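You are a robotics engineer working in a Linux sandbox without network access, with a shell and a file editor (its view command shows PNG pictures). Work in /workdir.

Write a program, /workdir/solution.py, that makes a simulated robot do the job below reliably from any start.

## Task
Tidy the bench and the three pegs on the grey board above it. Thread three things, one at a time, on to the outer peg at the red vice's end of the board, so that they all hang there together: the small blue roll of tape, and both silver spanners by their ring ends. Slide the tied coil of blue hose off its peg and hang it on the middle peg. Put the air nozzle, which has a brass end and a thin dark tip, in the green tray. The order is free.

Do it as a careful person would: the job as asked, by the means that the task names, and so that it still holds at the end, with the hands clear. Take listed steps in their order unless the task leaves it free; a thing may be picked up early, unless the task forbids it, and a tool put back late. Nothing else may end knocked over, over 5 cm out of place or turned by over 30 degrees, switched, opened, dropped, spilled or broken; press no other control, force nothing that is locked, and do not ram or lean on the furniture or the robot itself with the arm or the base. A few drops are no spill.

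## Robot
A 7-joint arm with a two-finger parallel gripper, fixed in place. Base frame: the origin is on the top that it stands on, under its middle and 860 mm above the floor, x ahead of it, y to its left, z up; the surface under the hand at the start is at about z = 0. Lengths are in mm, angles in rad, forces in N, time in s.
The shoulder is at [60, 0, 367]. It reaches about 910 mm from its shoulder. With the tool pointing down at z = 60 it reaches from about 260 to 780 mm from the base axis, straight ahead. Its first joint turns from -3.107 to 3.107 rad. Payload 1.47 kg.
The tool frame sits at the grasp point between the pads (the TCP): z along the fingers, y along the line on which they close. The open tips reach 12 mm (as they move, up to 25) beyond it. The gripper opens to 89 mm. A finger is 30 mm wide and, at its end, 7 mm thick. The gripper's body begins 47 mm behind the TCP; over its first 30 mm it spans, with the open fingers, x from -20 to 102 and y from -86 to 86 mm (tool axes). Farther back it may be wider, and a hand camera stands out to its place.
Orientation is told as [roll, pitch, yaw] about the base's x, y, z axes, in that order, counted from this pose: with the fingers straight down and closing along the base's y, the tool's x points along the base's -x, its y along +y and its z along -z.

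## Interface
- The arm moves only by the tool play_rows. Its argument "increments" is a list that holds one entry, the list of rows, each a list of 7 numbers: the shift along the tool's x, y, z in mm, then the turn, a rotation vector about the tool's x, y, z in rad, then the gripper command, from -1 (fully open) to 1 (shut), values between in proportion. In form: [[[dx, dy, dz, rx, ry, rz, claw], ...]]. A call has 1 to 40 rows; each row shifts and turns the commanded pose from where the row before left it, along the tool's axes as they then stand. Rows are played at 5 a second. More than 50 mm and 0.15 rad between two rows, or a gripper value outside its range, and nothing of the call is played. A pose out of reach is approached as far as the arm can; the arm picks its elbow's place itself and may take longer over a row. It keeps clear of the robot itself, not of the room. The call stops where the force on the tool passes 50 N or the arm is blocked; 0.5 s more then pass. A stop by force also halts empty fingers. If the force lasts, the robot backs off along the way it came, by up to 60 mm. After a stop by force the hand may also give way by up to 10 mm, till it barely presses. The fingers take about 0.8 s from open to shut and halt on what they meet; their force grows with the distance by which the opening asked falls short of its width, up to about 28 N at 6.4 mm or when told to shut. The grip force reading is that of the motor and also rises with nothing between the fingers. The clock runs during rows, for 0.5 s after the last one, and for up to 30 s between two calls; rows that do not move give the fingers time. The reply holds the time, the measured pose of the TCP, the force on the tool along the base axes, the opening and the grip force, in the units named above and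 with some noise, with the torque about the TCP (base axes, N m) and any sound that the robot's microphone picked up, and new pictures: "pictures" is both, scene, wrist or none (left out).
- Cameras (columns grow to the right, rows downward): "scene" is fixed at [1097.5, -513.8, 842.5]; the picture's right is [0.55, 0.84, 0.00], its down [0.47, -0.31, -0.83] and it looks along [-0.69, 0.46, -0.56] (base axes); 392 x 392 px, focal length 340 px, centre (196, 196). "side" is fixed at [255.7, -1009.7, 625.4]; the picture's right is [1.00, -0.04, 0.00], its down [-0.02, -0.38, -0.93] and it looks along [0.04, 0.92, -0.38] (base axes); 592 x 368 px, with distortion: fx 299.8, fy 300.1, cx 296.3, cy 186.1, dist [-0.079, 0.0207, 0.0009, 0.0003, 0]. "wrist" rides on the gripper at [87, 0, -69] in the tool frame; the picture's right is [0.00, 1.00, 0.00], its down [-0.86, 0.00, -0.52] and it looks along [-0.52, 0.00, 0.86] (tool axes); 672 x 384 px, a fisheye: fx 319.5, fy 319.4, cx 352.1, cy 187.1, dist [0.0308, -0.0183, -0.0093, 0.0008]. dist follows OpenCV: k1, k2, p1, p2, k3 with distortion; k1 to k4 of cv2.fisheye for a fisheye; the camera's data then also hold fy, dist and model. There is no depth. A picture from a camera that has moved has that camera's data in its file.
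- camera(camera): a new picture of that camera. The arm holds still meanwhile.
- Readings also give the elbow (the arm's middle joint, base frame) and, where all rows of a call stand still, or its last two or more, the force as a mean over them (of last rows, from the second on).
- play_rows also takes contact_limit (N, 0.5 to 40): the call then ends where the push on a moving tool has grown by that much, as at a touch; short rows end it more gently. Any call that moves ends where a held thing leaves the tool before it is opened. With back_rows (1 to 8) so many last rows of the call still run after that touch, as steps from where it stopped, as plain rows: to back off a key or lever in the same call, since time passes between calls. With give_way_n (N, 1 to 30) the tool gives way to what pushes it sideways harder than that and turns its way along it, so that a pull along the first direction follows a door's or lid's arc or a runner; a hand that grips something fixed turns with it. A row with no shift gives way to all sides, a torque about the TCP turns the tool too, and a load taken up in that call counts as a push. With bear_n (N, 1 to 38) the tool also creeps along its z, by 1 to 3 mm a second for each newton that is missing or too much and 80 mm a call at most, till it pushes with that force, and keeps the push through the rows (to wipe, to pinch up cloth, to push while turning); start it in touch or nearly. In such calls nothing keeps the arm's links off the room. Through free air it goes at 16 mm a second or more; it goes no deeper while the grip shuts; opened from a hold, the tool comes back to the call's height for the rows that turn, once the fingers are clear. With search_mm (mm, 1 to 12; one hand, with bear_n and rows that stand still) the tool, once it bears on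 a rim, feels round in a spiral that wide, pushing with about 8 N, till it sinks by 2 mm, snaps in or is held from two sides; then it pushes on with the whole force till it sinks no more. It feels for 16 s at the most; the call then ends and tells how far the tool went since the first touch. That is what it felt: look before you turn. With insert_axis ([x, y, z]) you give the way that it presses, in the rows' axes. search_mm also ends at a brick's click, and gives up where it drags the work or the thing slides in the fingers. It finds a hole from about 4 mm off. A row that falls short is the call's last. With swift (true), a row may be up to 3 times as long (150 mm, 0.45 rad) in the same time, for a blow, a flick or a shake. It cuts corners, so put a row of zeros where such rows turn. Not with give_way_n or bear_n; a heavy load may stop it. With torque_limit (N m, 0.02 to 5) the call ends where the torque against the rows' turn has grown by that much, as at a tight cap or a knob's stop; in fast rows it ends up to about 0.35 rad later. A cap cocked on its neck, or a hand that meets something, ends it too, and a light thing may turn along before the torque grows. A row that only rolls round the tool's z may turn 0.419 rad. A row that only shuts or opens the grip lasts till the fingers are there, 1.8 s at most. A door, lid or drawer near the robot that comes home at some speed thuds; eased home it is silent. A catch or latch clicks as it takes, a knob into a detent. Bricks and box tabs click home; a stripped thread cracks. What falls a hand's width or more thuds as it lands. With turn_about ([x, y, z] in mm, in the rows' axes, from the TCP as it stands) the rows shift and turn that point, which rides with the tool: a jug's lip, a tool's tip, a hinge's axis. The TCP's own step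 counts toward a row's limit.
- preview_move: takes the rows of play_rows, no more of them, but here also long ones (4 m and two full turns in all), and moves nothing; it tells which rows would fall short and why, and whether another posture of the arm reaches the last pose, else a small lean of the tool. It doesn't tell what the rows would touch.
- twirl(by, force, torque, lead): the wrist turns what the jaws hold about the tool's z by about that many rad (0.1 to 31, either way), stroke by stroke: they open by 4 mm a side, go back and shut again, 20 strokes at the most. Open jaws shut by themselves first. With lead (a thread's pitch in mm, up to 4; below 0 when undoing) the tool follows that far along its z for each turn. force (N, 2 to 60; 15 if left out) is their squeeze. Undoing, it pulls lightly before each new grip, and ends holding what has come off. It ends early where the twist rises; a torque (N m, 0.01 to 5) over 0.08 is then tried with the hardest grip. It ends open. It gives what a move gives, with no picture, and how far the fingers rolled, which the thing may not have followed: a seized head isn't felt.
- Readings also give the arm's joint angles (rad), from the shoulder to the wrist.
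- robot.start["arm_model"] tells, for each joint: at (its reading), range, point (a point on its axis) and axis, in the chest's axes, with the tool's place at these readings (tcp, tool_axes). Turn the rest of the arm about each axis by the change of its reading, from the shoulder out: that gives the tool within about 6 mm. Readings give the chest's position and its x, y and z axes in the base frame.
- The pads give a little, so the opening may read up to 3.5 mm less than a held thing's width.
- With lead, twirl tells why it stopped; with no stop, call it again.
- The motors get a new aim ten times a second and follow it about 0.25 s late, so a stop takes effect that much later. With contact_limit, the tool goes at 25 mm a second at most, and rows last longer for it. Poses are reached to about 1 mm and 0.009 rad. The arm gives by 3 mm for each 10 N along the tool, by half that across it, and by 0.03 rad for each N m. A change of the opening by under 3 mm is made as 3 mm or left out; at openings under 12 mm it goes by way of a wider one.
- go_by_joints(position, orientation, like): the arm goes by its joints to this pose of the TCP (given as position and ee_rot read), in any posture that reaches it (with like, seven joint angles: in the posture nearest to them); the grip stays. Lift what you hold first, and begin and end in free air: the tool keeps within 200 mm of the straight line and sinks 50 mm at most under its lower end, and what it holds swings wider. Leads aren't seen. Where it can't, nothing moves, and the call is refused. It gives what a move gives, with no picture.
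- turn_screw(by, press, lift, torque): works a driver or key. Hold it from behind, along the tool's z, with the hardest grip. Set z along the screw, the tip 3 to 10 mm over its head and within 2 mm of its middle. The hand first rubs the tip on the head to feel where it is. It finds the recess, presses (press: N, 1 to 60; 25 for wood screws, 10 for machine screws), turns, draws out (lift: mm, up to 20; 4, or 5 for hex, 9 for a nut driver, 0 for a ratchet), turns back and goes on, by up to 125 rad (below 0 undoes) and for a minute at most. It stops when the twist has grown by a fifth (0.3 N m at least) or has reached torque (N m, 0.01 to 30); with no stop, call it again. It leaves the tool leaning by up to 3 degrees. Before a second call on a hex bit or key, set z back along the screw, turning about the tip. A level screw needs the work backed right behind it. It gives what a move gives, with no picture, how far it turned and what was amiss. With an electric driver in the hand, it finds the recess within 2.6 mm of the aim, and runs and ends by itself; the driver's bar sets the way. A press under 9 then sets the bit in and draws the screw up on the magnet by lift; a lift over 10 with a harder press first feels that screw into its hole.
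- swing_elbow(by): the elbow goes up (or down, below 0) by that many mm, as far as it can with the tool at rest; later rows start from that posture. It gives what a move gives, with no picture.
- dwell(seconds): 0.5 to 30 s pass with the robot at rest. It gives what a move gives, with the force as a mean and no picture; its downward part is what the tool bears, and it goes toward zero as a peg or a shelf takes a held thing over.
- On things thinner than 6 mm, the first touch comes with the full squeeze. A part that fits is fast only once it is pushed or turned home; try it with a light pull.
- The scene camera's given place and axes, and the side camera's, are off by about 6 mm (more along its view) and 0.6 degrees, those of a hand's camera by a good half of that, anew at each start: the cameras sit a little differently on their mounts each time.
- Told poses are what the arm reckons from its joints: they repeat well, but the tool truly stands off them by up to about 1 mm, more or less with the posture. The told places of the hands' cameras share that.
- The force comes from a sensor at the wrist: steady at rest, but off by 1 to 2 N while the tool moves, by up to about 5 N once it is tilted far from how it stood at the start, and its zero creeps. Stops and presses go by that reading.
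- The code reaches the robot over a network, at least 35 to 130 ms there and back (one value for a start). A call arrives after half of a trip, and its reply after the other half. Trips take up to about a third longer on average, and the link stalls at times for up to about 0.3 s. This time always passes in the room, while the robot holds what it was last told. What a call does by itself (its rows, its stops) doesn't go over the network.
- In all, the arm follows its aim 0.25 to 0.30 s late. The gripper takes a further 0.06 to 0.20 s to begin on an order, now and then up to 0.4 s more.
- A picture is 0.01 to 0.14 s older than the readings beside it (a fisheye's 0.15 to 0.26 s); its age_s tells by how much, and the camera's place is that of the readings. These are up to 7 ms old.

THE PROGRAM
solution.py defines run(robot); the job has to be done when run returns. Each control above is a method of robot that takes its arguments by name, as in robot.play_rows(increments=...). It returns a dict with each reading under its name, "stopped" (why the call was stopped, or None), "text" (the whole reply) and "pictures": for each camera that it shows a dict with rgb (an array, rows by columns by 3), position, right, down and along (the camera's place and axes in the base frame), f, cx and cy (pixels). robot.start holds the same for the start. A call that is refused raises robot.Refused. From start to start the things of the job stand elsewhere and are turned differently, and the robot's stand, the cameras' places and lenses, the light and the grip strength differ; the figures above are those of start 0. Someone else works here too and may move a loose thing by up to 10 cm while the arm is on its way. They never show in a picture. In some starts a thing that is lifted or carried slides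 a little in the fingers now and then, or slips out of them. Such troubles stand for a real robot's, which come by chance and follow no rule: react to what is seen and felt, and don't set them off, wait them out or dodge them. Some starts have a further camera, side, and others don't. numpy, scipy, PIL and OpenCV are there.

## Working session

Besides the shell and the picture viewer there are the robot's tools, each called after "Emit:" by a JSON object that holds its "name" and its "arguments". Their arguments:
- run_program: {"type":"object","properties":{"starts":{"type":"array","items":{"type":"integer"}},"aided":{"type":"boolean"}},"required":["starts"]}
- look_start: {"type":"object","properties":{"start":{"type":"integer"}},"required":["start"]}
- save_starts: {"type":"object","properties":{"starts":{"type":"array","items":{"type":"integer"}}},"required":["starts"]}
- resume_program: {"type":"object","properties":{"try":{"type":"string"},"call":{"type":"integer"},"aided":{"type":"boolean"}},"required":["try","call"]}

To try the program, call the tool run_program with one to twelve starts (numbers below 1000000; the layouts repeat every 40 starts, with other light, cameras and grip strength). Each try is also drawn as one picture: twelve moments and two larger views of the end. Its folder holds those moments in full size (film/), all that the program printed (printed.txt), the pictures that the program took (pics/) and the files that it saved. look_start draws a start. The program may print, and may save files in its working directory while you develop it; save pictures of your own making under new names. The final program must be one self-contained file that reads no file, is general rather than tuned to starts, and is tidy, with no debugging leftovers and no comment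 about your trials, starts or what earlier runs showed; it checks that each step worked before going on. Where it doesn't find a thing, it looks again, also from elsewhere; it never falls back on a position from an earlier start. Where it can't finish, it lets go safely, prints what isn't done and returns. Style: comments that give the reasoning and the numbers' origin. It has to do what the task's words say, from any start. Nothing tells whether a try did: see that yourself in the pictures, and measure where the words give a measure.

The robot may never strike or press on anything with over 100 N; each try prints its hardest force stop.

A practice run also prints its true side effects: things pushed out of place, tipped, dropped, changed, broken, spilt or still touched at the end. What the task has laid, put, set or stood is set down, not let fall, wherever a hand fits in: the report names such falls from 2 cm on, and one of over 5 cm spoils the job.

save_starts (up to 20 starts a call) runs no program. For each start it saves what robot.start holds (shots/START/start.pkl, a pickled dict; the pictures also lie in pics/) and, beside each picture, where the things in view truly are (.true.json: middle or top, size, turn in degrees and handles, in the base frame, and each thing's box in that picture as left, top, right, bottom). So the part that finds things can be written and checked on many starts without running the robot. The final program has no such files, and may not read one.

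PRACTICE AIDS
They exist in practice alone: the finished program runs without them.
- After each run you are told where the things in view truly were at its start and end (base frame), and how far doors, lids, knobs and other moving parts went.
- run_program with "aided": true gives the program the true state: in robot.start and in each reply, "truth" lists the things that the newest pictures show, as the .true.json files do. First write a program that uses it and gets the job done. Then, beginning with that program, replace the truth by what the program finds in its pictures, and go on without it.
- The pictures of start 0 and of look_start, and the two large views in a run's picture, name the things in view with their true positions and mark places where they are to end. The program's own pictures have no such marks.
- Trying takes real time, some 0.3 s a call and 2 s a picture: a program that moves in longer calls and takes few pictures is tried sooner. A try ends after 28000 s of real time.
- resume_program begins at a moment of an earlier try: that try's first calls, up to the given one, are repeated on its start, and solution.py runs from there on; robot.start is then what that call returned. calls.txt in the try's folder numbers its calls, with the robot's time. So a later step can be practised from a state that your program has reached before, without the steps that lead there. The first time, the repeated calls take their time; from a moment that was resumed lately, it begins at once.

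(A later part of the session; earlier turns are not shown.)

```bash
cd /workdir && cat src/60_bench.py
```

```text
# ------------------------------------------------------------- finding the things on the bench

BENCH_HUE = (0.155, 0.08)  # the greenness and blueness of the bench's mat
RING_X = 74.4              # from a spanner's middle to the middle of its ring
RING_RADII = (7.3, 10.5)
TAPE_RADII = (16.0, 20.0, 31.0)  # its bore, its card core, its outside


def material(view, name):
    """How much each pixel looks like that material, from 0 to 1; the limits lie between the things' hues."""
    green, blue = view.green - BENCH_HUE[0], view.blue - BENCH_HUE[1]
    if name.startswith("not "):
        return 1 - material(view, name[4:])
    if name == "backdrop":  # the mat, which a sheen may pale, or the blue rag
        backdrop = np.maximum(ramp(green, -0.105, -0.06) * ramp(np.abs(blue), 0.25, 0.12), material(view, "blue"))
        return cv2.dilate(backdrop, np.ones((3, 3)))  # bright things bleed their hue a pixel into it
    if name == "deep blue":  # the tape's tread, unlike the rag; highlights pale it in stripes, which are bridged
        return cv2.dilate(ramp(blue, 0.6, 0.85), np.ones((11, 11)))
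    return {"bare": lambda: ramp(green, -0.09, -0.04) * ramp(green, 0.14, 0.08) * ramp(np.abs(blue), 0.25, 0.12),
            "tray": lambda: ramp(green, 0.04, 0.12) * ramp(np.abs(blue), 0.35, 0.2),
            "grey": lambda: ramp(green, -0.04, -0.11) * ramp(np.abs(blue + 0.1), 0.4, 0.25),
            "blue": lambda: ramp(blue, 0.2, 0.4),
            "brass": lambda: ramp(blue, -0.25, -0.5) * ramp(green, -0.45, -0.3),
            "red": lambda: ramp(green, -0.45, -0.6) * ramp(blue, -0.5, -0.8)}[name]()


def bar(x, y, start, end, half_width):
    """The distance from a bar along x, below zero inside it; the outlines below are such distances."""
    return np.maximum(np.maximum(start - x, x - end), np.abs(y) - half_width)


def annulus(x, y, inner, outer):
    return np.abs(np.hypot(x, y) - (inner + outer) / 2) - (outer - inner) / 2


def spanner_outline(x, y):
    head = np.maximum(np.hypot(x + 73.5, y) - 14.5, -bar(x, y, -100, -70, 6.5))
    return np.minimum.reduce([annulus(x - RING_X, y, *RING_RADII), head, bar(x, y, -66, 66, 6.3 - x / 55)])


def edge_outline(x, y):
    return bar(x, y, -86, 86, 4.5)


def tape_outline(x, y):
    return np.hypot(x, y) - TAPE_RADII[2]


def rim_outline(x, y):
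    return bar(x, y, -TAPE_RADII[2], TAPE_RADII[2], 9.5)


def nozzle_outline(x, y):
    return np.minimum.reduce([bar(x, y, 38, 50, 8), bar(x, y, -27, 40, 6), bar(x, y, -51, 0, 2)])


def tray_outline(x, y):
    return bar(x, y, -55, 55, 50)


def round_about(outline, near, far, side=0):
    """A band along an outline; with a side, only on its left (1) or right (-1)."""
    return lambda x, y: np.maximum.reduce([near - outline(x, y), outline(x, y) - far, -side * y - 9 * (side == 0)])


class Shape:
    """A kind of thing as it lies: x runs along it, toward a spanner's ring or the nozzle's brass end.

    It looks the same again after a turn by period. Each part is (material, outline, heights). A fit of the
    parts is trusted from sure on, which lies about 0.1 above that of the best look-alikes.
    """

    def __init__(self, name, outline, radius, thickness, period, sure, parts, standing=None):
        self.name, self.outline, self.radius, self.thickness = name, outline, radius, thickness
        self.period, self.sure, self.parts = period, sure, parts
        self.standing = standing  # the shape that it shows if it has come to stand on its edge after a fall
        size = np.clip(thickness / 2, 7, 15)
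        x, y = np.mgrid[-radius:radius + 1:size, -2 * size:2.1 * size:size].reshape(2, -1)
        self.spheres = np.array([(u, v, thickness / 2, size) for u, v in zip(x, y) if outline(u, v) < 0])

    def points(self, frame):
        """The centres of the spheres that cover it where it lies in that frame."""
        return placed(frame, self.spheres[:, :3])


SPANNER_ON_EDGE = Shape("spanner", edge_outline, 100, 24, np.pi, 0.62, [
    ("grey", lambda x, y: bar(x, y, -62, 62, 3), [12]), ("grey", lambda x, y: bar(np.abs(x), y, 62, 84, 3), [12]),
    ("backdrop", round_about(edge_outline, 5, 12, 1), [12]), ("backdrop", round_about(edge_outline, 5, 12, -1), [12]),
    ("backdrop", lambda x, y: bar(np.abs(x), y, 93, 99, 5), [12])])
SPANNER = Shape("spanner", spanner_outline, 98, 9, 2 * np.pi, 0.55, [
    ("grey", lambda x, y: spanner_outline(x, y) + 20 * (np.abs(x) > 58), [6]),
    ("grey", lambda x, y: spanner_outline(x, y) + 20 * (np.abs(x) < 45), [6]),
    ("backdrop", round_about(spanner_outline, 1.5, 8, 1), [6]),
    ("backdrop", round_about(spanner_outline, 1.5, 8, -1), [6])], SPANNER_ON_EDGE)
TAPE_ON_RIM = Shape("tape", rim_outline, 52, 62, np.pi, 0.87, [
    ("blue", lambda x, y: bar(x, y, -9, 9, 7), [4, 58]), ("blue", lambda x, y: bar(np.abs(x), y, 22, 30, 8), [31]),
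    ("deep blue", rim_outline, [31]), ("not blue", round_about(rim_outline, 3, 12), [0, 31, 62])])
TAPE = Shape("tape", tape_outline, 48, 19, 0, 0.68, [
    ("blue", lambda x, y: annulus(x, y, *TAPE_RADII[1:]), [19]),
    ("not blue", lambda x, y: annulus(x, y, 10, TAPE_RADII[1]), [19]),
    ("not blue", round_about(tape_outline, 3, 12), [0, 19])], TAPE_ON_RIM)
NOZZLE = Shape("nozzle", nozzle_outline, 62, 16, 2 * np.pi, 0.63, [
    ("brass", lambda x, y: bar(x, y, 13, 50, 6), [9]), ("grey", lambda x, y: bar(x, y, -27, 11, 3), [8]),
    ("backdrop", round_about(nozzle_outline, 2, 9), [8])])
TRAY = Shape("tray", tray_outline, 86, 30, np.pi, 0.55, [
    ("tray", round_about(tray_outline, -12, 0), [2, 30]), ("not tray", round_about(tray_outline, 0, 10), [2, 30])])
KINDS = (SPANNER, TAPE, NOZZLE, TRAY)


def lying(position, yaw):
    """The frame of a thing that lies on the bench."""
    return np.array([position[0], position[1], 0.0]), turn(UP * yaw)


def placed(frame, points):
    return frame[0] + np.asarray(points) @ frame[1].T


def in_sight(view, points):
    """1 where the points are in the picture and hidden neither by the hand nor by the robot's plate."""
    seen = view.sample(view.shows(), points)
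    for z in PLATE[:, 2]:
        share = (z - points[..., 2:]) / (view.position[2] - points[..., 2:] + 1e-6)
        xy = (points + (view.position - points) * share)[..., :2]
        seen[(xy > PLATE[0, :2]).all(-1) & (xy < PLATE[1, :2]).all(-1) & (np.abs(share[..., 0] - 0.5) < 0.5)] = 0
    return seen


def shape_scores(view, shape, frame, reach, pitch, angles, telling):
    """How well the shape fits, by angle, y and x about that frame: the product of its parts' fits.

    telling(view, points) is 1 for the points at which the picture counts, 0 for the others.
    """
    half = int(shape.radius / pitch)
    steps = np.arange(-half - int(reach / pitch), half + int(reach / pitch) + 1) * pitch
    grid = frame[0] + steps[:, None, None] * frame[1][:, 1] + steps[:, None] * frame[1][:, 0]
    x, y = np.meshgrid(*[np.arange(-half, half + 1) * pitch] * 2)
    scores = 1
    for name, outline, heights in shape.parts:
        planes = np.array([grid + z * frame[1][:, 2] for z in heights])
        seen, image = telling(view, planes).min(0), view.sample(material(view, name), planes)
        # A tall thing stands only where it shows both at its foot and at its top.
        image = seen * (image.max(0) if name.startswith("not ") else image.min(0))
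        fits = []
        for cos, sin in zip(np.cos(angles), np.sin(angles)):
            mask = ramp(outline(x * cos + y * sin, y * cos - x * sin), pitch / 2, -pitch / 2)
            match, shown = (cv2.matchTemplate(i, mask / mask.sum(), cv2.TM_CCORR) for i in (image, seen))
            fits.append((match + 0.1 * (1 - shown)) / (shown + 0.2 * (1 - shown)))  # a hidden part counts half
        scores = scores * np.array(fits)
    return scores


def refine(view, shape, frame, reach=10, telling=in_sight):
    """The shape's score and frame, found within that reach and 8 degrees of the given one."""
    angles = np.arange(-8, 9, 2) * DEG if shape.period else np.zeros(1)
    scores = shape_scores(view, shape, frame, reach, 1.0, angles, telling)
    _, (k, _) = peak(scores.max((1, 2))[None])
    score, place = peak(scores[int(round(k))])
    angle = np.interp(k, np.arange(len(angles)), angles)
    return score, (frame[0] + frame[1][:, :2] @ (place - reach), frame[1] @ turn(UP * angle))


class Thing:
    """Something on the bench: its shape, how well that fitted the picture, and its frame."""

    def __init__(self, shape, score, frame):
        self.shape, self.score, self.frame = shape, score, frame
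        self.place, self.points = frame[0], shape.points(frame)
        self.sure, self.stands = score > shape.sure, shape not in KINDS
        self.rank = score + self.sure * (2 - self.stands)  # to lie flat is by far the likelier

    def distance(self, place):
        return np.linalg.norm((self.place - place)[:2])

    def overlaps(self, other):
        """Whether the two would have to be one and the same."""
        x, y, _ = (other.place - self.place) @ self.frame[1]
        return np.hypot(x, y) < 28 or self.shape.outline(x, y) < 10


def find_shape(view, shape, near, reach, telling):
    """The things of that shape, if only a poor likeness, within that reach of a place on the bench."""
    origin = lying(near, 0)
    angles = np.arange(0, shape.period + 1e-3, 6 * DEG)
    scores = shape_scores(view, shape, origin, reach, 3.0, angles, telling)
    best, found = scores.max(0), []
    places = np.argwhere((best > 0.25) & (best == ndimage.maximum_filter(best, 21)))
    for row, column in sorted(places, key=lambda place: -best[tuple(place)])[:4]:
        position = origin[0][:2] + 3.0 * (np.array([column, row]) - len(best) // 2)
        angle = angles[scores[:, row, column].argmax()]
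        fits = [refine(view, shape, lying(position, angle + half), telling=telling)
                for half in (0, np.pi)[:1 + (shape is SPANNER)]]
        # A bright ring swells in the picture and may pass for the open end, unless that is in sight as well.
        fit = max(fits, key=lambda f: f[0] + 0.09 * telling(view, placed(f[1], [[RING_X, 0, 6]]))[0])
        found.append(Thing(shape, *fit))
    return [thing for thing in found if thing.score > 0.3]


def displacement(shape, was, now):
    """The least move, in the base frame, that brings a lying thing from one frame to the other."""
    angle = bearing(now[1][:, 0]) - bearing(was[1][:, 0])
    angle = (angle + shape.period / 2) % shape.period - shape.period / 2 if shape.period else 0.0
    return now[0] - turn(UP * angle) @ was[0], turn(UP * angle)


def fit_ring(view, held):
    """The frame of a held spanner in the tool's, from the edges of its ring; and a score of up to 1.

    Between the pads it can slide along itself and pivot; the small shift aside takes up the camera's error.
    """
    image = cv2.GaussianBlur(np.log(view.rgb + 12), (0, 0), 0.8)
    angles = np.arange(0, 360, 7.5) * DEG
    radial = np.array([heading(a) for a in angles])
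    camera = compose(invert(compose(view.pose, held)), (view.position, view.axes))[0] - [RING_X, 0, 0]
    facing, free, top = radial @ camera > 9, np.cos(angles) > -0.75, UP * SPANNER.thickness
    # The rim of the hole, its far rim where the wall inside shows, and the outline but for the shank.
    normals = np.vstack([radial, radial[radial @ camera < -9], radial[free]])
    edges = np.vstack([RING_RADII[0] * radial + top, RING_RADII[0] * radial[radial @ camera < -9],
                       (RING_RADII[1] * radial + top * ~facing[:, None])[free]]) + [RING_X, 0, 0]
    pinch, best = np.array([0, 0, tip_reach(12) - 3]), np.zeros(3)
    for spans, steps in (((16, 4, 12), (0.8, 0.8, 4)), ((2.4, 0.8, 4), (0.2, 0.2, 1))):
        slides, asides, pivots = (b + np.arange(-span, span + 0.01, step) for b, span, step in zip(best, spans, steps))
        shifts = np.array([[slide, aside, 0] for slide in slides for aside in asides])
        results = []
        for pivot in pivots:
            spin = turn([0, pivot * DEG, 0])
            frame = compose((pinch - spin @ pinch, spin), held)
            origin, axes = compose(view.pose, frame)
            outer, inner = (view.sample(image, origin + (shifts[:, None] + edges + side * normals) @ axes.T)
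                            for side in (0.45, -0.45))
            scores = np.tanh(np.linalg.norm(outer - inner, axis=-1) / 0.3).mean(1) - 0.003 * abs(pivot)
            k = np.argmax(scores)
            results.append((scores[k], [*shifts[k, :2], pivot], compose(frame, (shifts[k], np.eye(3)))))
        score, best, frame = max(results, key=lambda result: result[0])
    return score, frame


def spanners_hanging(view, bend, into):
    """How many spanners hang on a peg, in a view from some 40 degrees aside.

    They mirror the room, so only their sharp upright edges tell: those of one span up to 14 mm, of two 19 or more.
    """
    middle = bend + into * ROD_LENGTH / 2
    steps, drops = np.arange(-42.0, 42, 0.5), np.arange(58.0, 112, 1.5)  # below where the tape ends
    points = middle + steps[:, None] * unit(np.cross(middle - view.position, UP)) - drops[:, None, None] * UP
    image = ndimage.uniform_filter1d(view.sample(cv2.GaussianBlur(np.log(view.rgb + 12), (0, 0), 0.7), points), 5, 0)
    shown = view.sample(view.shows(), points)[:, 3:]
    sharp = (np.linalg.norm(image[:, 3:] - image[:, :-3], axis=-1) * shown).sum(0) > 0.14 * np.maximum(shown.sum(0), 12)
    return 0 if not sharp.any() else 1 if np.ptp(steps[3:][sharp]) < 16.5 else 2


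def tape_hanging(view, bend, into):
    """1 if the tape's blue face shows on a peg, else 0; spanners before it hide up to half of it."""
    middle = bend - UP * (TAPE_RADII[0] - ROD_RADIUS)
    face = circle(middle, np.mean(TAPE_RADII[1:]), np.cross(into, UP), UP)
    points = face + np.arange(-10.0, ROD_LENGTH, 3)[:, None, None] * into
    return int(view.sample(material(view, "blue"), points).mean(1).max() > 0.35)


def largest_patch(mask):
    patches = ndimage.label(mask)[0]
    return patches == 1 + np.argmax(np.bincount(patches.ravel(), minlength=2)[1:])


class Bench:
    """What may stand on the bench: the space through which no view has yet shown bare mat."""

    CELL, LAYER, REACH = 8.0, 15.0, 960.0

    def __init__(self):
        steps, heights = np.arange(-self.REACH, self.REACH, self.CELL), np.arange(3.0, TRANSIT_Z + 60, self.LAYER)
        self.points = np.stack(np.meshgrid(steps, steps, heights, indexing="ij"), -1)
        self.ground = self.points[:, :, 0]
        self.solid = self.points[..., 2] < TRANSIT_Z - 10
        self.bare = np.zeros(self.ground.shape[:2], bool)  # as the newest view of each place showed it
        self.green = np.zeros(self.ground.shape[:2], bool)  # the tray, which may cover a corner of the top
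        self.inland = np.zeros(self.ground.shape[:2])      # how far each place lies within the bench's edge
        self.risks = np.zeros(self.ground.shape[:2])       # the chance of losing a thing that falls there
        self.vice = (5000.0, None)  # the largest red patch so far: its area in square mm, and its middle

    def add(self, view):
        red = largest_patch(view.sample(material(view, "red"), self.points[:, :, 3]) > 0.5)
        if red.sum() * self.CELL ** 2 > self.vice[0]:
            self.vice = (red.sum() * self.CELL ** 2, self.ground[red].mean(0))
        bare = material(view, "bare") * view.shows()
        if bare.max() > 0.8:  # the gauge's column has the mat's hue, but is darker
            bare = cv2.erode(bare * (view.light > np.median(view.light[bare > 0.8]) - 0.4), np.ones((3, 3)))
        points = self.points[self.solid]
        pixels = np.round(view.project(points)).astype(int)
        inside = ((pixels >= 0) & (pixels < bare.shape[::-1])).all(1) & (points[:, 2] < view.position[2])
        self.solid[self.solid] = ~inside | (bare[tuple((pixels * inside[:, None]).T[::-1])] < 0.8)
        seen = in_sight(view, self.ground) > 0.9
        self.bare[seen] = view.sample(material(view, "bare"), self.ground)[seen] > 0.6
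        foot, rim = (view.sample(material(view, "tray"), self.ground + z * UP) for z in (0, TRAY.thickness))
        self.green |= seen & (np.minimum(foot, rim) > 0.5)
        self.find_edge()

    def find_edge(self):
        """The bench's top is the hull of the largest bare patch, as the floor has green specks too."""
        cells = np.argwhere(largest_patch(ndimage.binary_opening(~self.solid[:, :, 0] | self.green, np.ones((5, 5)))))
        top = np.zeros(self.inland.shape, np.uint8)
        if len(cells):
            cv2.fillConvexPoly(top, cv2.convexHull(cells[:, ::-1].astype(np.int32)), 1)
        self.inland = ndimage.distance_transform_edt(top, self.CELL)
        # A thing that falls from the hand comes to rest some 80 mm off: on the floor it is lost, on clutter it may be.
        self.risks = ndimage.gaussian_filter(np.where(top, 0.4 * self.solid[:, :, 0], 1.0), 80 / self.CELL)

    def cells(self, points):
        indices = np.round((points - self.ground[0, 0])[..., :2] / self.CELL).astype(int)
        return tuple(np.moveaxis(np.clip(indices, 0, len(self.ground) - 1), -1, 0))

    def from_edge(self, points):
        return self.inland[self.cells(points)]

    def risk(self, points):
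        return self.risks[self.cells(points)]

    def was_bare(self, thing):
        """Whether bare mat has shown where a thing lies now, so that it must have come there since."""
        under = self.solid[:, :, 0][self.cells(thing.points)][self.from_edge(thing.points) > 0]
        return under.sum() < 0.55 * len(under)

    def under(self, thing):
        """The cells that a thing covers; if it has always lain there, also the fringe that it hid from all views."""
        x, y, _ = np.moveaxis((self.ground - thing.place) @ thing.frame[1], -1, 0)
        return thing.shape.outline(x, y) < (4 if self.was_bare(thing) else 14)

    def vacate(self, thing):
        self.solid[self.under(thing)] = False

    def find(self, view, kind, fell_at, near=None, reach=520):
        """What looks like a thing of that kind, best first; fell_at is where one has fallen from, or None.

        Beyond the edge the picture tells nothing: a thing may jut out there, and the floor has the hue of steel.
        """
        def telling(view, points):
            return in_sight(view, points) * (self.from_edge(points) > 0)

        near = view.position if near is None else near
        found = [thing for thing in find_shape(view, kind, near, reach, telling) if self.from_edge(thing.place)]
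        if kind.standing and fell_at is not None:  # these plain shapes have many look-alikes, so more is asked
            found += [thing for thing in find_shape(view, kind.standing, near, reach, telling)
                      if thing.distance(fell_at) < 450 and self.from_edge(thing.place) > 35 and self.was_bare(thing)]
        found.sort(key=lambda thing: -thing.rank)
        return [thing for k, thing in enumerate(found) if not any(better.overlaps(thing) for better in found[:k])]

    def open_top(self):
        """The cells of the top but for its rim and what the robot's plate covers."""
        xy = self.ground[..., :2]
        return (self.inland > 25) & ~((xy > PLATE[0, :2] - 25) & (xy < PLATE[1, :2] + 25)).all(-1)

    def clutter(self, known):
        """A function that gives the distances of points from all that may stand there, but for the known things."""
        solid = self.solid & (self.open_top() & self.solid[:, :, 0])[..., None]
        for thing in known:
            solid[self.under(thing)] = False
        # Space that was only ever seen against the floor floats; real things rise from the top.
        solid = ndimage.binary_propagation(solid & (self.points[..., 2] < self.LAYER), np.ones((3, 3, 3)), solid)
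        solid = np.flip(np.logical_or.accumulate(np.flip(solid, 2), 2), 2)
        size = np.array([self.CELL, self.CELL, self.LAYER])
        solid[0, 0, 0] = True  # the distances need something to be counted from
        distance = ndimage.distance_transform_edt(~solid, size) - ndimage.distance_transform_edt(solid, size)
        return lambda points: ndimage.map_coordinates(
            distance, np.moveaxis((points - self.points[0, 0, 0]) / size, -1, 0), order=1, mode="nearest")

    def free_places(self, radius):
        """Points of the bench with that much bare mat all round, or the roomiest that there are."""
        room = ndimage.distance_transform_edt(self.bare & self.open_top(), self.CELL)[::4, ::4]
        return self.ground[::4, ::4][room >= min(radius, 0.8 * room.max())]
```

```bash
cd /workdir && cat src/70_grips.py; sed -n 1,260p src/80_job.py
```

```text
# ------------------------------------------------------- ways to grip, to put down and to hang

TOOL_DOWN = np.diag([1.0, -1.0, -1.0])  # the tool's axes in the frame of a thing that it grips from above
WIDTHS = {SPANNER: (8, 17), NOZZLE: (8, 16), TAPE: (54, 66)}  # the opening reads so on a good grip
DETOUR = 3.0  # the cost of having to shift a thing before it can be gripped for good


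class Way:
    """A straight-line path of the tool, what it costs, and the shape of the hand on it."""

    def __init__(self, cost, path, hand, **notes):
        self.cost, self.path, self.hand = cost, path, hand
        self.poses = path[:1] + through(path, 30, 1.0)
        self.postures, self.crowded = [], 0
        vars(self).update(notes)

    def spheres(self):
        return np.array([placed(pose, self.hand[:, :3]) for pose in self.poses]), self.hand[:, 3]

    def passes(self, pose):
        """Whether the tool comes within 25 mm and 20 degrees of that pose."""
        return any(np.linalg.norm(position - pose[0]) < 25 and np.linalg.norm(turn_between(axes, pose[1])) < 20 * DEG
                   for position, axes in self.poses)


def crowding(clutter, centres, radii):
    """What it costs to bring spheres that near to the clutter: nothing from 15 mm on, steeply more about touching."""
    gap = clutter(centres, radii).min(initial=15) if clutter else 15
    return float(np.interp(gap, [-100, -5, 5, 15], [25, 8, 1.5, 0]))


def carried(shape, held):
    """The spheres of a thing whose frame in the tool's is held."""
    return np.column_stack([shape.points(held), shape.spheres[:, 3]])


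def held_as(shape, along, lean, flipped):
    """The frame, in the tool's, of a thing gripped that far along it by fingertips 1 mm above the bench.

    A lean above zero points the fingers toward the camera's side, and one corner of them comes lowest.
    """
    axes = turn(UP * np.pi * flipped) @ TOOL_DOWN @ turn([0, lean, 0])
    tip = tip_reach(np.mean(WIDTHS[shape]))
    pinch = axes @ [-np.clip(lean / (30 * DEG), -1, 1) * 12, 0, tip]
    lowest = min((axes @ [x, 0, tip])[2] for x in (-15, 15))
    return invert((np.array([along - pinch[0], 0, 1 - lowest]), axes))


def grips(shape):
    """Ways to hold a thing, as (cost, its frame in the tool's, whether it can be hung or laid so)."""
    # A spanner is hung with its ring on the camera's side, far enough from the fingers to be seen
    # whole. The nozzle's brass end is the better one to see.
    alongs = {SPANNER: (20, 35, 5, -15, -36), NOZZLE: (0, 22, -17), TAPE: (0,)}[shape]
    for (k, along), lean, flipped in itertools.product(enumerate(alongs), (0, 15, -15, 30, -30, 45, 57), (0, 1)):
        if not (flipped and shape is TAPE):
            fit = shape is not SPANNER or (not flipped and along > 0 and lean >= -15)
            yield 0.4 * k + abs(lean) / 20 + 0.7 * flipped, held_as(shape, along, lean * DEG, flipped), fit


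def approaches(pose, back, hand, board, tight):
    """Paths down to a pose on the bench, with their costs; back is the way that the fingers leave it."""
    # At the top the camera has to see what lies below, so the fingers lean a little toward its side.
    axes = pose[1] @ turn([0, max(0, 8 * DEG - np.arcsin(pose[1][2, 0])), 0])
    height = TRANSIT_Z + 25 - (hand[:, :3] @ axes[2] - hand[:, 3]).min()

    def above(low):
        return np.array([*low[0][:2], height]), axes

    near = moved(pose, 70 * back)
    yield 0.0, [above(near), near, pose]
    if board and board.gaps(above(near)[0], False) < 160:  # the hand comes in under the pegs
        yield 0.3, [moved(above(near), -100 * board.into), near, pose]
    if np.linalg.norm(pose[0][:2]) < 330:  # a thing that reaches under the plate is first drawn out
        out = 70 * unit((pose[0] - np.clip(pose[0], PLATE[0], PLATE[1])) * [1, 1, 0] + 1e-3 * pose[0] * [1, 1, 0])
        low = moved(pose, 26 * back)  # so that the fingertips pass over it on the way in
        for cost, wide in ((0.6, 1), (0.9, 2.2)):  # the wider way keeps the hand from the shoulder
            yield cost, [above(moved(near, wide * out)), moved(near, out), moved(low, out), low, pose]
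    if tight:  # among tall things it may come in from any side
        for angle, far in itertools.product(range(0, 360, 45), (60, 130)):
            yield 0.4 + far / 200, [above(moved(near, far * heading(angle * DEG))), near, pose]


def ways_to_grip(shape, frame, board, tight):
    """The ways to grip a lying thing.

    The nozzle turns to pads that meet it askew; the flat spanner only to upright ones, as others ride over it.
    """
    skews = np.arange(0, 360, 20) if shape is TAPE else np.array([0, 20, -20])
    for (cost, held, fit), skew in itertools.product(grips(shape), skews * DEG):
        askew, grip = 0 if shape is TAPE else abs(skew), invert(held)
        if shape is SPANNER and askew and grip[1][2, 2] > -0.999:
            continue
        opening = min(WIDTHS[shape][1] / np.cos(askew) + 30 * np.tan(askew) + (7 if tight else 16), OPEN - 4)
        pinch = np.array([(grip[0] + grip[1][:, 2] * tip_reach(10))[0] * (askew > 0), 0, 0])  # it turns about this
        pose = compose(frame, compose((pinch - turn(UP * skew) @ pinch, turn(UP * skew)), grip))
        hand = np.vstack([hand_spheres(opening), carried(shape, held)])
        for extra, path in approaches(pose, -pose[1][:, 2], hand, board, tight):
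            yield Way(cost + extra + askew / (10 * DEG) + DETOUR * (not fit), path, hand,
                      held=held, fit=fit, opening=opening)


def ways_to_rake(shape, frame, board, tight):
    """The ways to set the open fingers down behind a long thing and to draw it, broadside on, along the bench.

    Leaning like a hoe, they reach under the robot's plate and under the board, where no grip has room.
    Of a thing that lies close along something, the shut fingers swing out an end that juts.
    """
    alongs = (0, 0.3, -0.3, 0.7, -0.7) if tight else (0, 0.3, -0.3)
    for side, skew, along, lean in itertools.product((90, -90), (0, 25, -25), alongs, (0, 30, 45, 55, -30)):
        opening = 50 if abs(along) < 0.5 else 8
        hand = hand_spheres(opening)
        out = frame[1] @ heading((side + skew) * DEG)
        axes = tool_axes(-UP, out if lean < 0 else -out) @ turn([0, lean * DEG, 0])
        corner = axes @ [15 if lean < 0 else -15, 0, tip_reach(opening)]  # the lowest one, which goes first
        behind = 14 + shape.thickness * np.tan(abs(lean) * DEG) + (opening / 2 + 11) * np.tan(abs(skew) * DEG)
        pose = (placed(frame, [along * shape.radius, 0, 0]) - behind * out - corner, axes)
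        for extra, path in approaches(pose, -axes[:, 2], hand, board, tight):
            yield Way(DETOUR + 1.5 + extra + abs(skew) / 25 + 3 * abs(along) + abs(lean) / 40,
                      path + [moved(pose, (behind + 70) * out)], hand, held=None, fit=False, opening=opening)


def tips_at(point, axes):
    """The tool's pose with its shut fingertips above that point, and their lowest corner at its height."""
    corners = np.array([[x, y, tip_reach(8)] for x in (-15, 15) for y in (-11, 11)]) @ axes.T
    return point - [*corners.mean(0)[:2], corners[:, 2].min()], axes


def ways_to_shove(shape, frame, board):
    """The ways to push a long thing along itself with the back of a finger, till an end juts past its neighbour."""
    hand = hand_spheres(8)
    leans = ((0, 0), (20, 0), (-20, 0), (0, 20), (0, -20))
    for end, aside, side, lean in itertools.product((1, -1), (0, 8, -8, 13, -13), (1, -1), leans):
        axes = tool_axes(-UP, side * frame[1][:, 1]) @ turn(np.radians([*lean, 0]))
        pose = tips_at(placed(frame, [end * (shape.radius + 12), aside, 0]), axes)
        for extra, path in approaches(pose, -axes[:, 2], hand, board, False):
            yield Way(DETOUR + 3.5 + extra + abs(aside) / 10 + np.abs(lean).sum() / 40,
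                      path + [moved(pose, -end * 80 * frame[1][:, 0])], hand, held=None, fit=False, opening=8)


def ways_to_topple(shape, frame, board, tight):
    """The ways to push over, by its top, a thing that stands on its edge."""
    hand = hand_spheres(8)
    # The tips pass below its top, but above it once it lies. It falls by itself when its top has gone 18 mm.
    height = max(shape.thickness - 16, 12)
    for side, yaw, lean in itertools.product((1, -1), range(0, 360, 45), (0, 25, -25, 42, 55)):
        axes = tool_axes(-UP, frame[1] @ heading(yaw * DEG)) @ turn([0, lean * DEG, 0])
        out, behind = side * frame[1][:, 1], 36 + 16 * np.tan(abs(lean) * DEG)
        pose = tips_at(frame[0] + height * UP - behind * out, axes)
        for extra, path in approaches(pose, -axes[:, 2], hand, board, tight):
            yield Way(extra + abs(lean) / 20 + yaw % 180 / 200, path + [moved(pose, (behind + 12) * out)], hand,
                      held=None, fit=False, opening=8)


def ways_to_put(shape, held, frames, board, tight=False):
    """The ways to bring a held thing straight down to one of these (cost, frame)."""
    opening = WIDTHS[shape][1] + 8
    hand = np.vstack([hand_spheres(opening), carried(shape, held)])
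    for cost, frame in frames:
        for extra, path in approaches(compose(frame, invert(held)), UP, hand, board, tight):
            yield Way(cost + extra, path, hand, frame=frame, held=held, opening=opening)


def places_in_tray(tray):
    """The nozzle is as long as the tray is wide, so it goes along a diagonal; being round, it may be rolled."""
    for diagonal, aside, roll, pitch in itertools.product((42, 138, 222, 318), (0, 6, -6),
                                                          (0, 15, -15, 30, -30, 42, -42), (0, 9, -9)):
        axes = tray[1] @ turn(UP * (diagonal + aside) * DEG) @ turn([0, pitch * DEG, 0]) @ turn([roll * DEG, 0, 0])
        middle = tray[0] + UP * (11 + 50 * np.sin(abs(pitch) * DEG))  # the floor is 3 thick, the nozzle's radius 8
        yield abs(aside) / 10 + abs(roll) / 15 + abs(pitch) / 5, (middle - 8 * axes[:, 2], axes)


def gaps_to(thing, centres):
    """Distances to a thing on the bench; of the tray, only its walls count, which are 3 thick."""
    shape, (x, y, z) = thing.shape, np.moveaxis((centres - thing.place) @ thing.frame[1], -1, 0)
    aside = np.abs(shape.outline(x, y) + 1.5) - 1.5 if shape is TRAY else shape.outline(x, y)
    return np.hypot(np.maximum(aside, 0), np.maximum(z - shape.thickness, 0))


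def hole_in(shape, held):
    """The frame of a held thing's hole: x points up when it hangs, z back out of the board."""
    return compose(held, (np.array([RING_X if shape is SPANNER else 0, 0, shape.thickness / 2]), np.eye(3)))


def threading(hole, bend, into, depth, roll, back, lean):
    """The tool's poses that lead a hole on to a peg, from that far back to that depth behind the bend.

    A thing that slips out is thrown the way that its top leans, and behind the board the bench ends. So it
    comes up leaning back, and tips forward, square to the peg's tip, only as the tip goes into the hole.
    """
    tip, level = tip_direction(into), tool_axes(-into, UP) @ turn(UP * roll)
    end = bend + TIP_LENGTH * tip
    # From the first station the camera sees the hole against the plain board above the peg.
    stations = [(bend - back * into + 75 * UP, -lean), (end - 45 * into + 15 * UP, -lean), (end - 17 * into, -lean),
                (end - 5.5 * into, 0), (end - 5 * tip, 24), (bend + 0.5 * UP, 18), (bend + 8 * into, 5),
                (bend + depth * into, 0)]
    frames = [(point, turn(np.cross(UP, into) * pitch * DEG) @ level) for point, pitch in stations]
    return [compose(frame, invert(hole)) for frame in frames[:2] + through(frames[1:], 100, 9 * DEG)]

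# ------------------------------------------------------------------------------------ the job

SURE_OF_RING = 0.62
TO_HANG = {SPANNER: 2, TAPE: 1}


class Worker:
    """Knows the room, plans the arm's ways through it and backs out of those that fail."""

    def __init__(self, robot):
        self.arm = Arm(robot)
        self.eye = Eye(self.arm)
        self.board = None
        self.coil = None       # its centre and the level direction into the board
        self.way = None        # the way that the tool is on, if it has left free air
        self.blocked = []      # the tool's poses where ways were given up

    def room(self, low=False, near=False):
        """The gaps of spheres to the room: low lets them down to the bench, near between the pegs."""
        def gaps(centres, radii):
            if self.board:
                ahead = self.board.gaps(centres, near)
            elif self.coil:
                ahead = (self.coil[0] - centres) @ self.coil[1] - 90
            else:  # nothing is known yet, so the arm stays about as close as it started
                ahead = 470 - np.linalg.norm(centres[..., :2], axis=-1)
            floor = np.where(radii > 15, 0, -99) if low else TRANSIT_Z  # fingers and loads may touch the bench
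            bumps = [np.linalg.norm(centres - bump, axis=-1) - 20 for bump in self.arm.bumps]
            return np.minimum.reduce([ahead, centres[..., 2] - floor, *bumps]) - radii
        return gaps

    def visit(self, pose, near=False):
        """Goes to a pose in free air; False if it cannot be reached."""
        room, self.way = self.room(near=near), None
        return self.arm.travel(self.arm.postures([pose], room), room)

    def choose(self, ways, room, clutter=None, surcharge=lambda way: 0, enough=5):
        """The best few of the ways that the arm can go, best first; nearness to clutter only costs.

        The surcharge takes long to work out, so only the most promising ways are asked for it.
        """
        queue, bare = [], len(hand_spheres(OPEN))
        for way in ways:
            centres, radii = way.spheres()
            if min(room(centres, radii).min(), clear_of_stand(centres, radii).min()) > 0:
                # Fingers, hand and load count by themselves, or a close neighbour of the thing would hide all else.
                part = np.where(np.arange(len(radii)) < bare, radii > 8, 2)
                fingers, way.crowded, load = (crowding(clutter, centres[:, part == k], radii[part == k])
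                                              for k in range(3))
                cost = way.cost + way.crowded + 0.6 * fingers + 0.3 * load + 6 * sum(map(way.passes, self.blocked))
                heapq.heappush(queue, (cost, len(queue), way, False))
        good = []
        while queue and len(good) < enough:
            cost, number, way, asked = heapq.heappop(queue)
            if not asked:
                heapq.heappush(queue, (cost + surcharge(way), number, way, True))
                continue
            way.postures = self.arm.postures(way.path, room, way.hand, seeds=40)
            if way.postures:
                centres, radii = self.arm.model.spheres(way.postures[0][2], way.hand)
                links = slice(Kinematics.FOREARM.start, Kinematics.HAND)
                crowded = crowding(clutter, centres[:, links], radii[links])
                way.crowded = max(way.crowded, crowded)
                good.append((cost + way.postures[0][0] + crowded, way))
        return [way for _, way in sorted(good, key=lambda g: g[0])]

    def begin(self, ways, room):
        """Goes to the start of the first of these ways that can be come to, and gives that way."""
        self.way = None
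        for way in ways:
            if self.arm.travel(self.arm.postures(way.path, room, way.hand, seeds=200) or way.postures, self.room()):
                self.way = way
                return way
        raise Failed("the arm has no way there")

    def let_go(self, opening):
        self.arm.set_opening(opening)
        self.arm.load = NO_LOAD


class BoardWorker(Worker):
    """Finds the board and its pegs, and moves the coil."""

    def find_coil(self):
        self.coil = find_coil(self.eye.look())
        self.arm.set_opening(8)  # open fingers would stand in the way near the pegs
        axis = self.arm.model.shoulder * [1, 1, 0]
        first = bearing(self.arm.pose[0] - axis)
        for (height, pitch), aside in itertools.product(((680, 20), (560, 0)), (0, 65, -65, 130, -130, 180)):
            azimuth = first + aside * DEG
            place = axis + 270 * heading(azimuth) + height * UP
            if not self.coil and self.visit(camera_pose(place, azimuth, pitch * DEG)):
                self.coil = find_coil(self.eye.look())
        if not self.coil:
            raise Failed("the coil is not to be seen")

    def find_board(self):
        """The coil shows where the board is; the free pegs stand in a row with it."""
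        self.find_coil()
        views = []
        for aside, back, up in ((0, 260, 200), (240, 230, 160), (-240, 230, 160), (120, 240, 100), (-120, 240, 100)):
            centre, into = self.coil
            place = centre + aside * np.cross(into, UP) - back * into + up * UP
            if not self.visit(camera_pose(place, bearing(into), 12 * DEG)):
                continue
            views.append(self.eye.look())
            self.coil = refit_coil(views, centre, into, 25)[:2]
            pegs = pegs_beside([views[0], views[-1]], *self.coil)[:2] if len(views) > 1 else []
            if len(pegs) == 2 and np.linalg.norm(pegs[1] + self.coil[0] - 2 * pegs[0]) < 100:  # evenly spaced
                (middle, outer), into, _, _ = fit_pegs(views, pegs, self.coil[1], self.eye.mount)
                self.board = Board([2 * middle - outer, middle, outer], into)
                return self.measure_peg(2, views)
        raise Failed("the two free pegs are not to be seen")

    def measure_peg(self, index, views=()):
        """Looks at an outer peg from close by and from several sides, which also gives the camera's mount."""
        board, close = self.board, []
        self.arm.set_opening(8)
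        # Rolled about its line of sight, the camera shows by how much it sits off its told place.
        for aside, up, roll in ((-40, 20, 0), (-35, 45, 0), (-25, 30, -90), (0, 40, 0), (25, 30, 90), (35, 45, 0),
                                (40, 20, 0), (0, 30, 60), (0, 30, -60), (-20, 25, 0), (20, 25, 0)):
            azimuth = bearing(board.into) + aside * DEG
            sight = heading(azimuth) * np.cos(up * DEG) - UP * np.sin(up * DEG)
            axes = turn(sight * roll * DEG) @ camera_pose(0, azimuth - aside * DEG / 2 * (not roll), (up - 20) * DEG)[1]
            if len(close) < 7 and self.visit((board.bends[index] - 140 * sight - axes @ CAMERA, axes), near=True):
                close.append(self.eye.look())
        bends, into, mount, misses = fit_pegs([*views, *close], board.bends[[1, index]], board.into, None)
        if sum(miss < 1.5 for miss in misses[1]) < 3:
            raise Failed("the peg could not be measured")
        board.bends[[1, index]], self.eye.mount = bends, mount
        self.board = Board(board.bends, into)

    def look_at_coil(self):
        """Measures the coil from two sides; gives the peg that it hangs on, or None."""
        (centre, _), views, into = self.coil, [], self.board.into
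        for aside, back in ((0, 190), (25, 190), (-25, 190), (45, 170), (-45, 170)):
            azimuth = bearing(into) + aside * DEG
            if len(views) < 2 and self.visit(camera_pose(centre - back * heading(azimuth) + 110 * UP, azimuth, 0)):
                views.append(self.eye.look())
        for bend in sorted(self.board.bends, key=lambda bend: np.linalg.norm(bend - centre)):
            guess = bend + into * ROD_LENGTH / 2 - UP * COIL_SAG
            *coil, quality = refit_coil(views, *refit_coil(views, guess, into, 30)[:2])
            if quality > 0.7 and np.linalg.norm(coil[0] - guess) < ROD_LENGTH / 2 + 8:
                self.coil = tuple(coil)
                return int(np.argmin(np.linalg.norm(self.board.bends - bend, axis=1)))
        return None

    def ways_for_coil(self, hung):
        """Ways that grip the coil, lift it off its peg, and bring it round and down to that centre."""
        (centre, normal), into = self.coil, self.board.into
        # It hangs by the inside of its top turn; 28 mm higher, a peg's tip passes well inside it.
        lift = 28 * UP
        out, before = (c + lift - into * ((c - self.board.bends[1]) @ into + 55) for c in (centre, hung))
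        stations = (centre - 110 * into, centre, centre + lift, out, before, hung + lift, hung, hung - 110 * into)
        # The bundle is gripped at a side, where the coil's weight cannot tip it, and just off the ties.
        for at, pitch, yaw in itertools.product((25, -25, 155, 205), (0, 20, -20, 40), (0, 20, -20)):
            radial = np.cross(normal, UP) * np.cos(at * DEG) + UP * np.sin(at * DEG)
            axes = tool_axes(normal, UP - radial * radial[2]) @ turn([yaw * DEG, 0, 0]) @ turn([0, -pitch * DEG, 0])
            path = [(station + COIL_RADIUS * radial - 10 * axes[:, 2], axes) for station in stations]
            yield Way(abs(pitch) / 20 + abs(yaw) / 10, path, hand_spheres(44), opening=44, before=before)

    def back_off(self):
        """Makes the way out a straight one from the board, which leaves what hangs there alone."""
        depth = (self.arm.pose[0] - self.board.bends[1]) @ self.board.into
        self.way.path = [moved(self.arm.pose, -max(depth + 85, 20) * self.board.into), self.arm.pose]

    def move_coil(self):
        arm, room = self.arm, self.room(near=True)
        peg = self.look_at_coil()
        if peg == 1:
            return
        if peg is None:
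            raise Failed("the coil is on no peg")
        hung = self.board.bends[1] + self.board.into * ROD_LENGTH / 2 - UP * COIL_SAG
        arm.set_opening(44)
        way = self.begin(self.choose(self.ways_for_coil(hung), room), room)
        try:
            arm.go(way.path[1:2], step=8, contact_limit=4)
            if not 3 < arm.set_opening(0) < 16:
                raise Failed("the fingers missed the coil")
            arm.go(way.path[2:5], step=6, contact_limit=5)
            self.hang_coil(way)
        except Failed:
            if arm.claw > 0.99 and arm.opening > 3:  # still held, so it goes back to where it hung
                arm.retrace(way.path[1:7], step=6, contact_limit=8)
            raise
        finally:
            self.let_go(way.opening)
            self.back_off()
        arm.retrace(way.path, step=12)
        self.coil = (hung, self.board.into)
        if self.look_at_coil() != 1:
            raise Failed("the coil is not seen on the middle peg")

    def hang_coil(self, way):
        """From before the middle peg, brings the held coil over its tip and lowers it till it rests."""
        arm, slid = self.arm, np.zeros(3)
        for _ in range(3):
            now, _, quality = refit_coil([self.eye.look()], way.before + slid, self.coil[1], 25)
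            slid = now - way.before if quality > 0.4 else slid
            path = [moved(pose, -slid) for pose in (way.path[4], way.path[5], moved(way.path[6], 8 * UP))]
            if not arm.follow(path, step=5, contact_limit=4):
                if arm.touch(-22 * UP, 1.2, 2) and arm.opening > 3:
                    return
            if arm.opening < 3:
                raise Failed("the coil has slipped out of the fingers")
            arm.retrace(way.path[4:5] + path, step=6)
        raise Failed("the coil did not come to rest on the middle peg")


class BenchWorker(BoardWorker):
    """Finds the things on the bench, takes them up and puts them down."""

    def __init__(self, robot):
        super().__init__(robot)
        self.bench = Bench()
        self.arm.risk = self.bench.risk
        self.seen = {kind: [] for kind in KINDS}      # the things on the bench, the next to take first
        self.glimpses = {kind: [] for kind in KINDS}  # poor likenesses where the mat was bare before
        self.searches = dict.fromkeys(KINDS, 0)       # how often the whole bench was searched in vain
        self.lost_at = {}                            # where each kind of thing was last known to be
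        self.fell_at = dict.fromkeys(KINDS)          # where one has last slipped out of the fingers
        self.studied = []                            # the places that have been looked at from all round
        self.missed = []                             # the places of things that a grip did not get
        self.shape = self.held = None                # what the hand holds, and its frame in the tool's
        self.nozzle_laid = False                     # whether the hand has set it down in the tray

    def forget(self, kind, thing):
        self.seen[kind] = [other for other in self.seen[kind] if not thing.overlaps(other)]

    def scan(self):
        """Looks, notes all that shows on the bench, and forgets what has left bare mat in its place."""
        if not self.shape and self.arm.claw > -1:
            self.arm.set_opening(OPEN)  # which takes the fingers out of the middle of the picture
        view = self.eye.look()
        self.bench.add(view)
        bare = material(view, "bare") * view.shows()
        for kind in KINDS:
            self.seen[kind] = [thing for thing in self.seen[kind] if view.sample(bare, thing.points).mean() < 0.85]
            for thing in self.bench.find(view, kind, self.fell_at[kind]):
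                if thing.sure and all(thing.rank > rival.rank for rival in self.seen[kind] if thing.overlaps(rival)):
                    self.forget(kind, thing)
                    self.seen[kind] = sorted(self.seen[kind] + [thing], key=lambda thing: -thing.rank)
                elif kind in self.lost_at and thing.distance(self.lost_at[kind]) < 350 and self.bench.was_bare(thing):
                    self.glimpses[kind].append(thing)

    def survey(self, enough, aside=0.0):
        """Looks over the bench, round the robot from the board on, till enough() says so."""
        axis = self.arm.model.shoulder * [1, 1, 0]
        first = bearing(self.board.into if self.board else self.arm.pose[0] - axis)
        sense = np.sign(np.cross(self.board.into, self.board.across)[2]) if self.board else 1
        for k, turned in enumerate((45, 90, 135, 0, -45, 180, -90, -135)):
            if k >= 3 and enough():
                break
            azimuth = first + sense * (turned * DEG + aside)
            # The camera looks 31 degrees back toward the robot; the fingers lean out to make up for it.
            for radius, pitch in ((400, 80), (620, 60))[::-1 if k % 2 else 1]:
                places = (axis + (radius - nearer) * heading(azimuth) + 490 * UP for nearer in (0, 80, 160))
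                if any(self.visit(camera_pose(place, azimuth, pitch * DEG)) for place in places):
```

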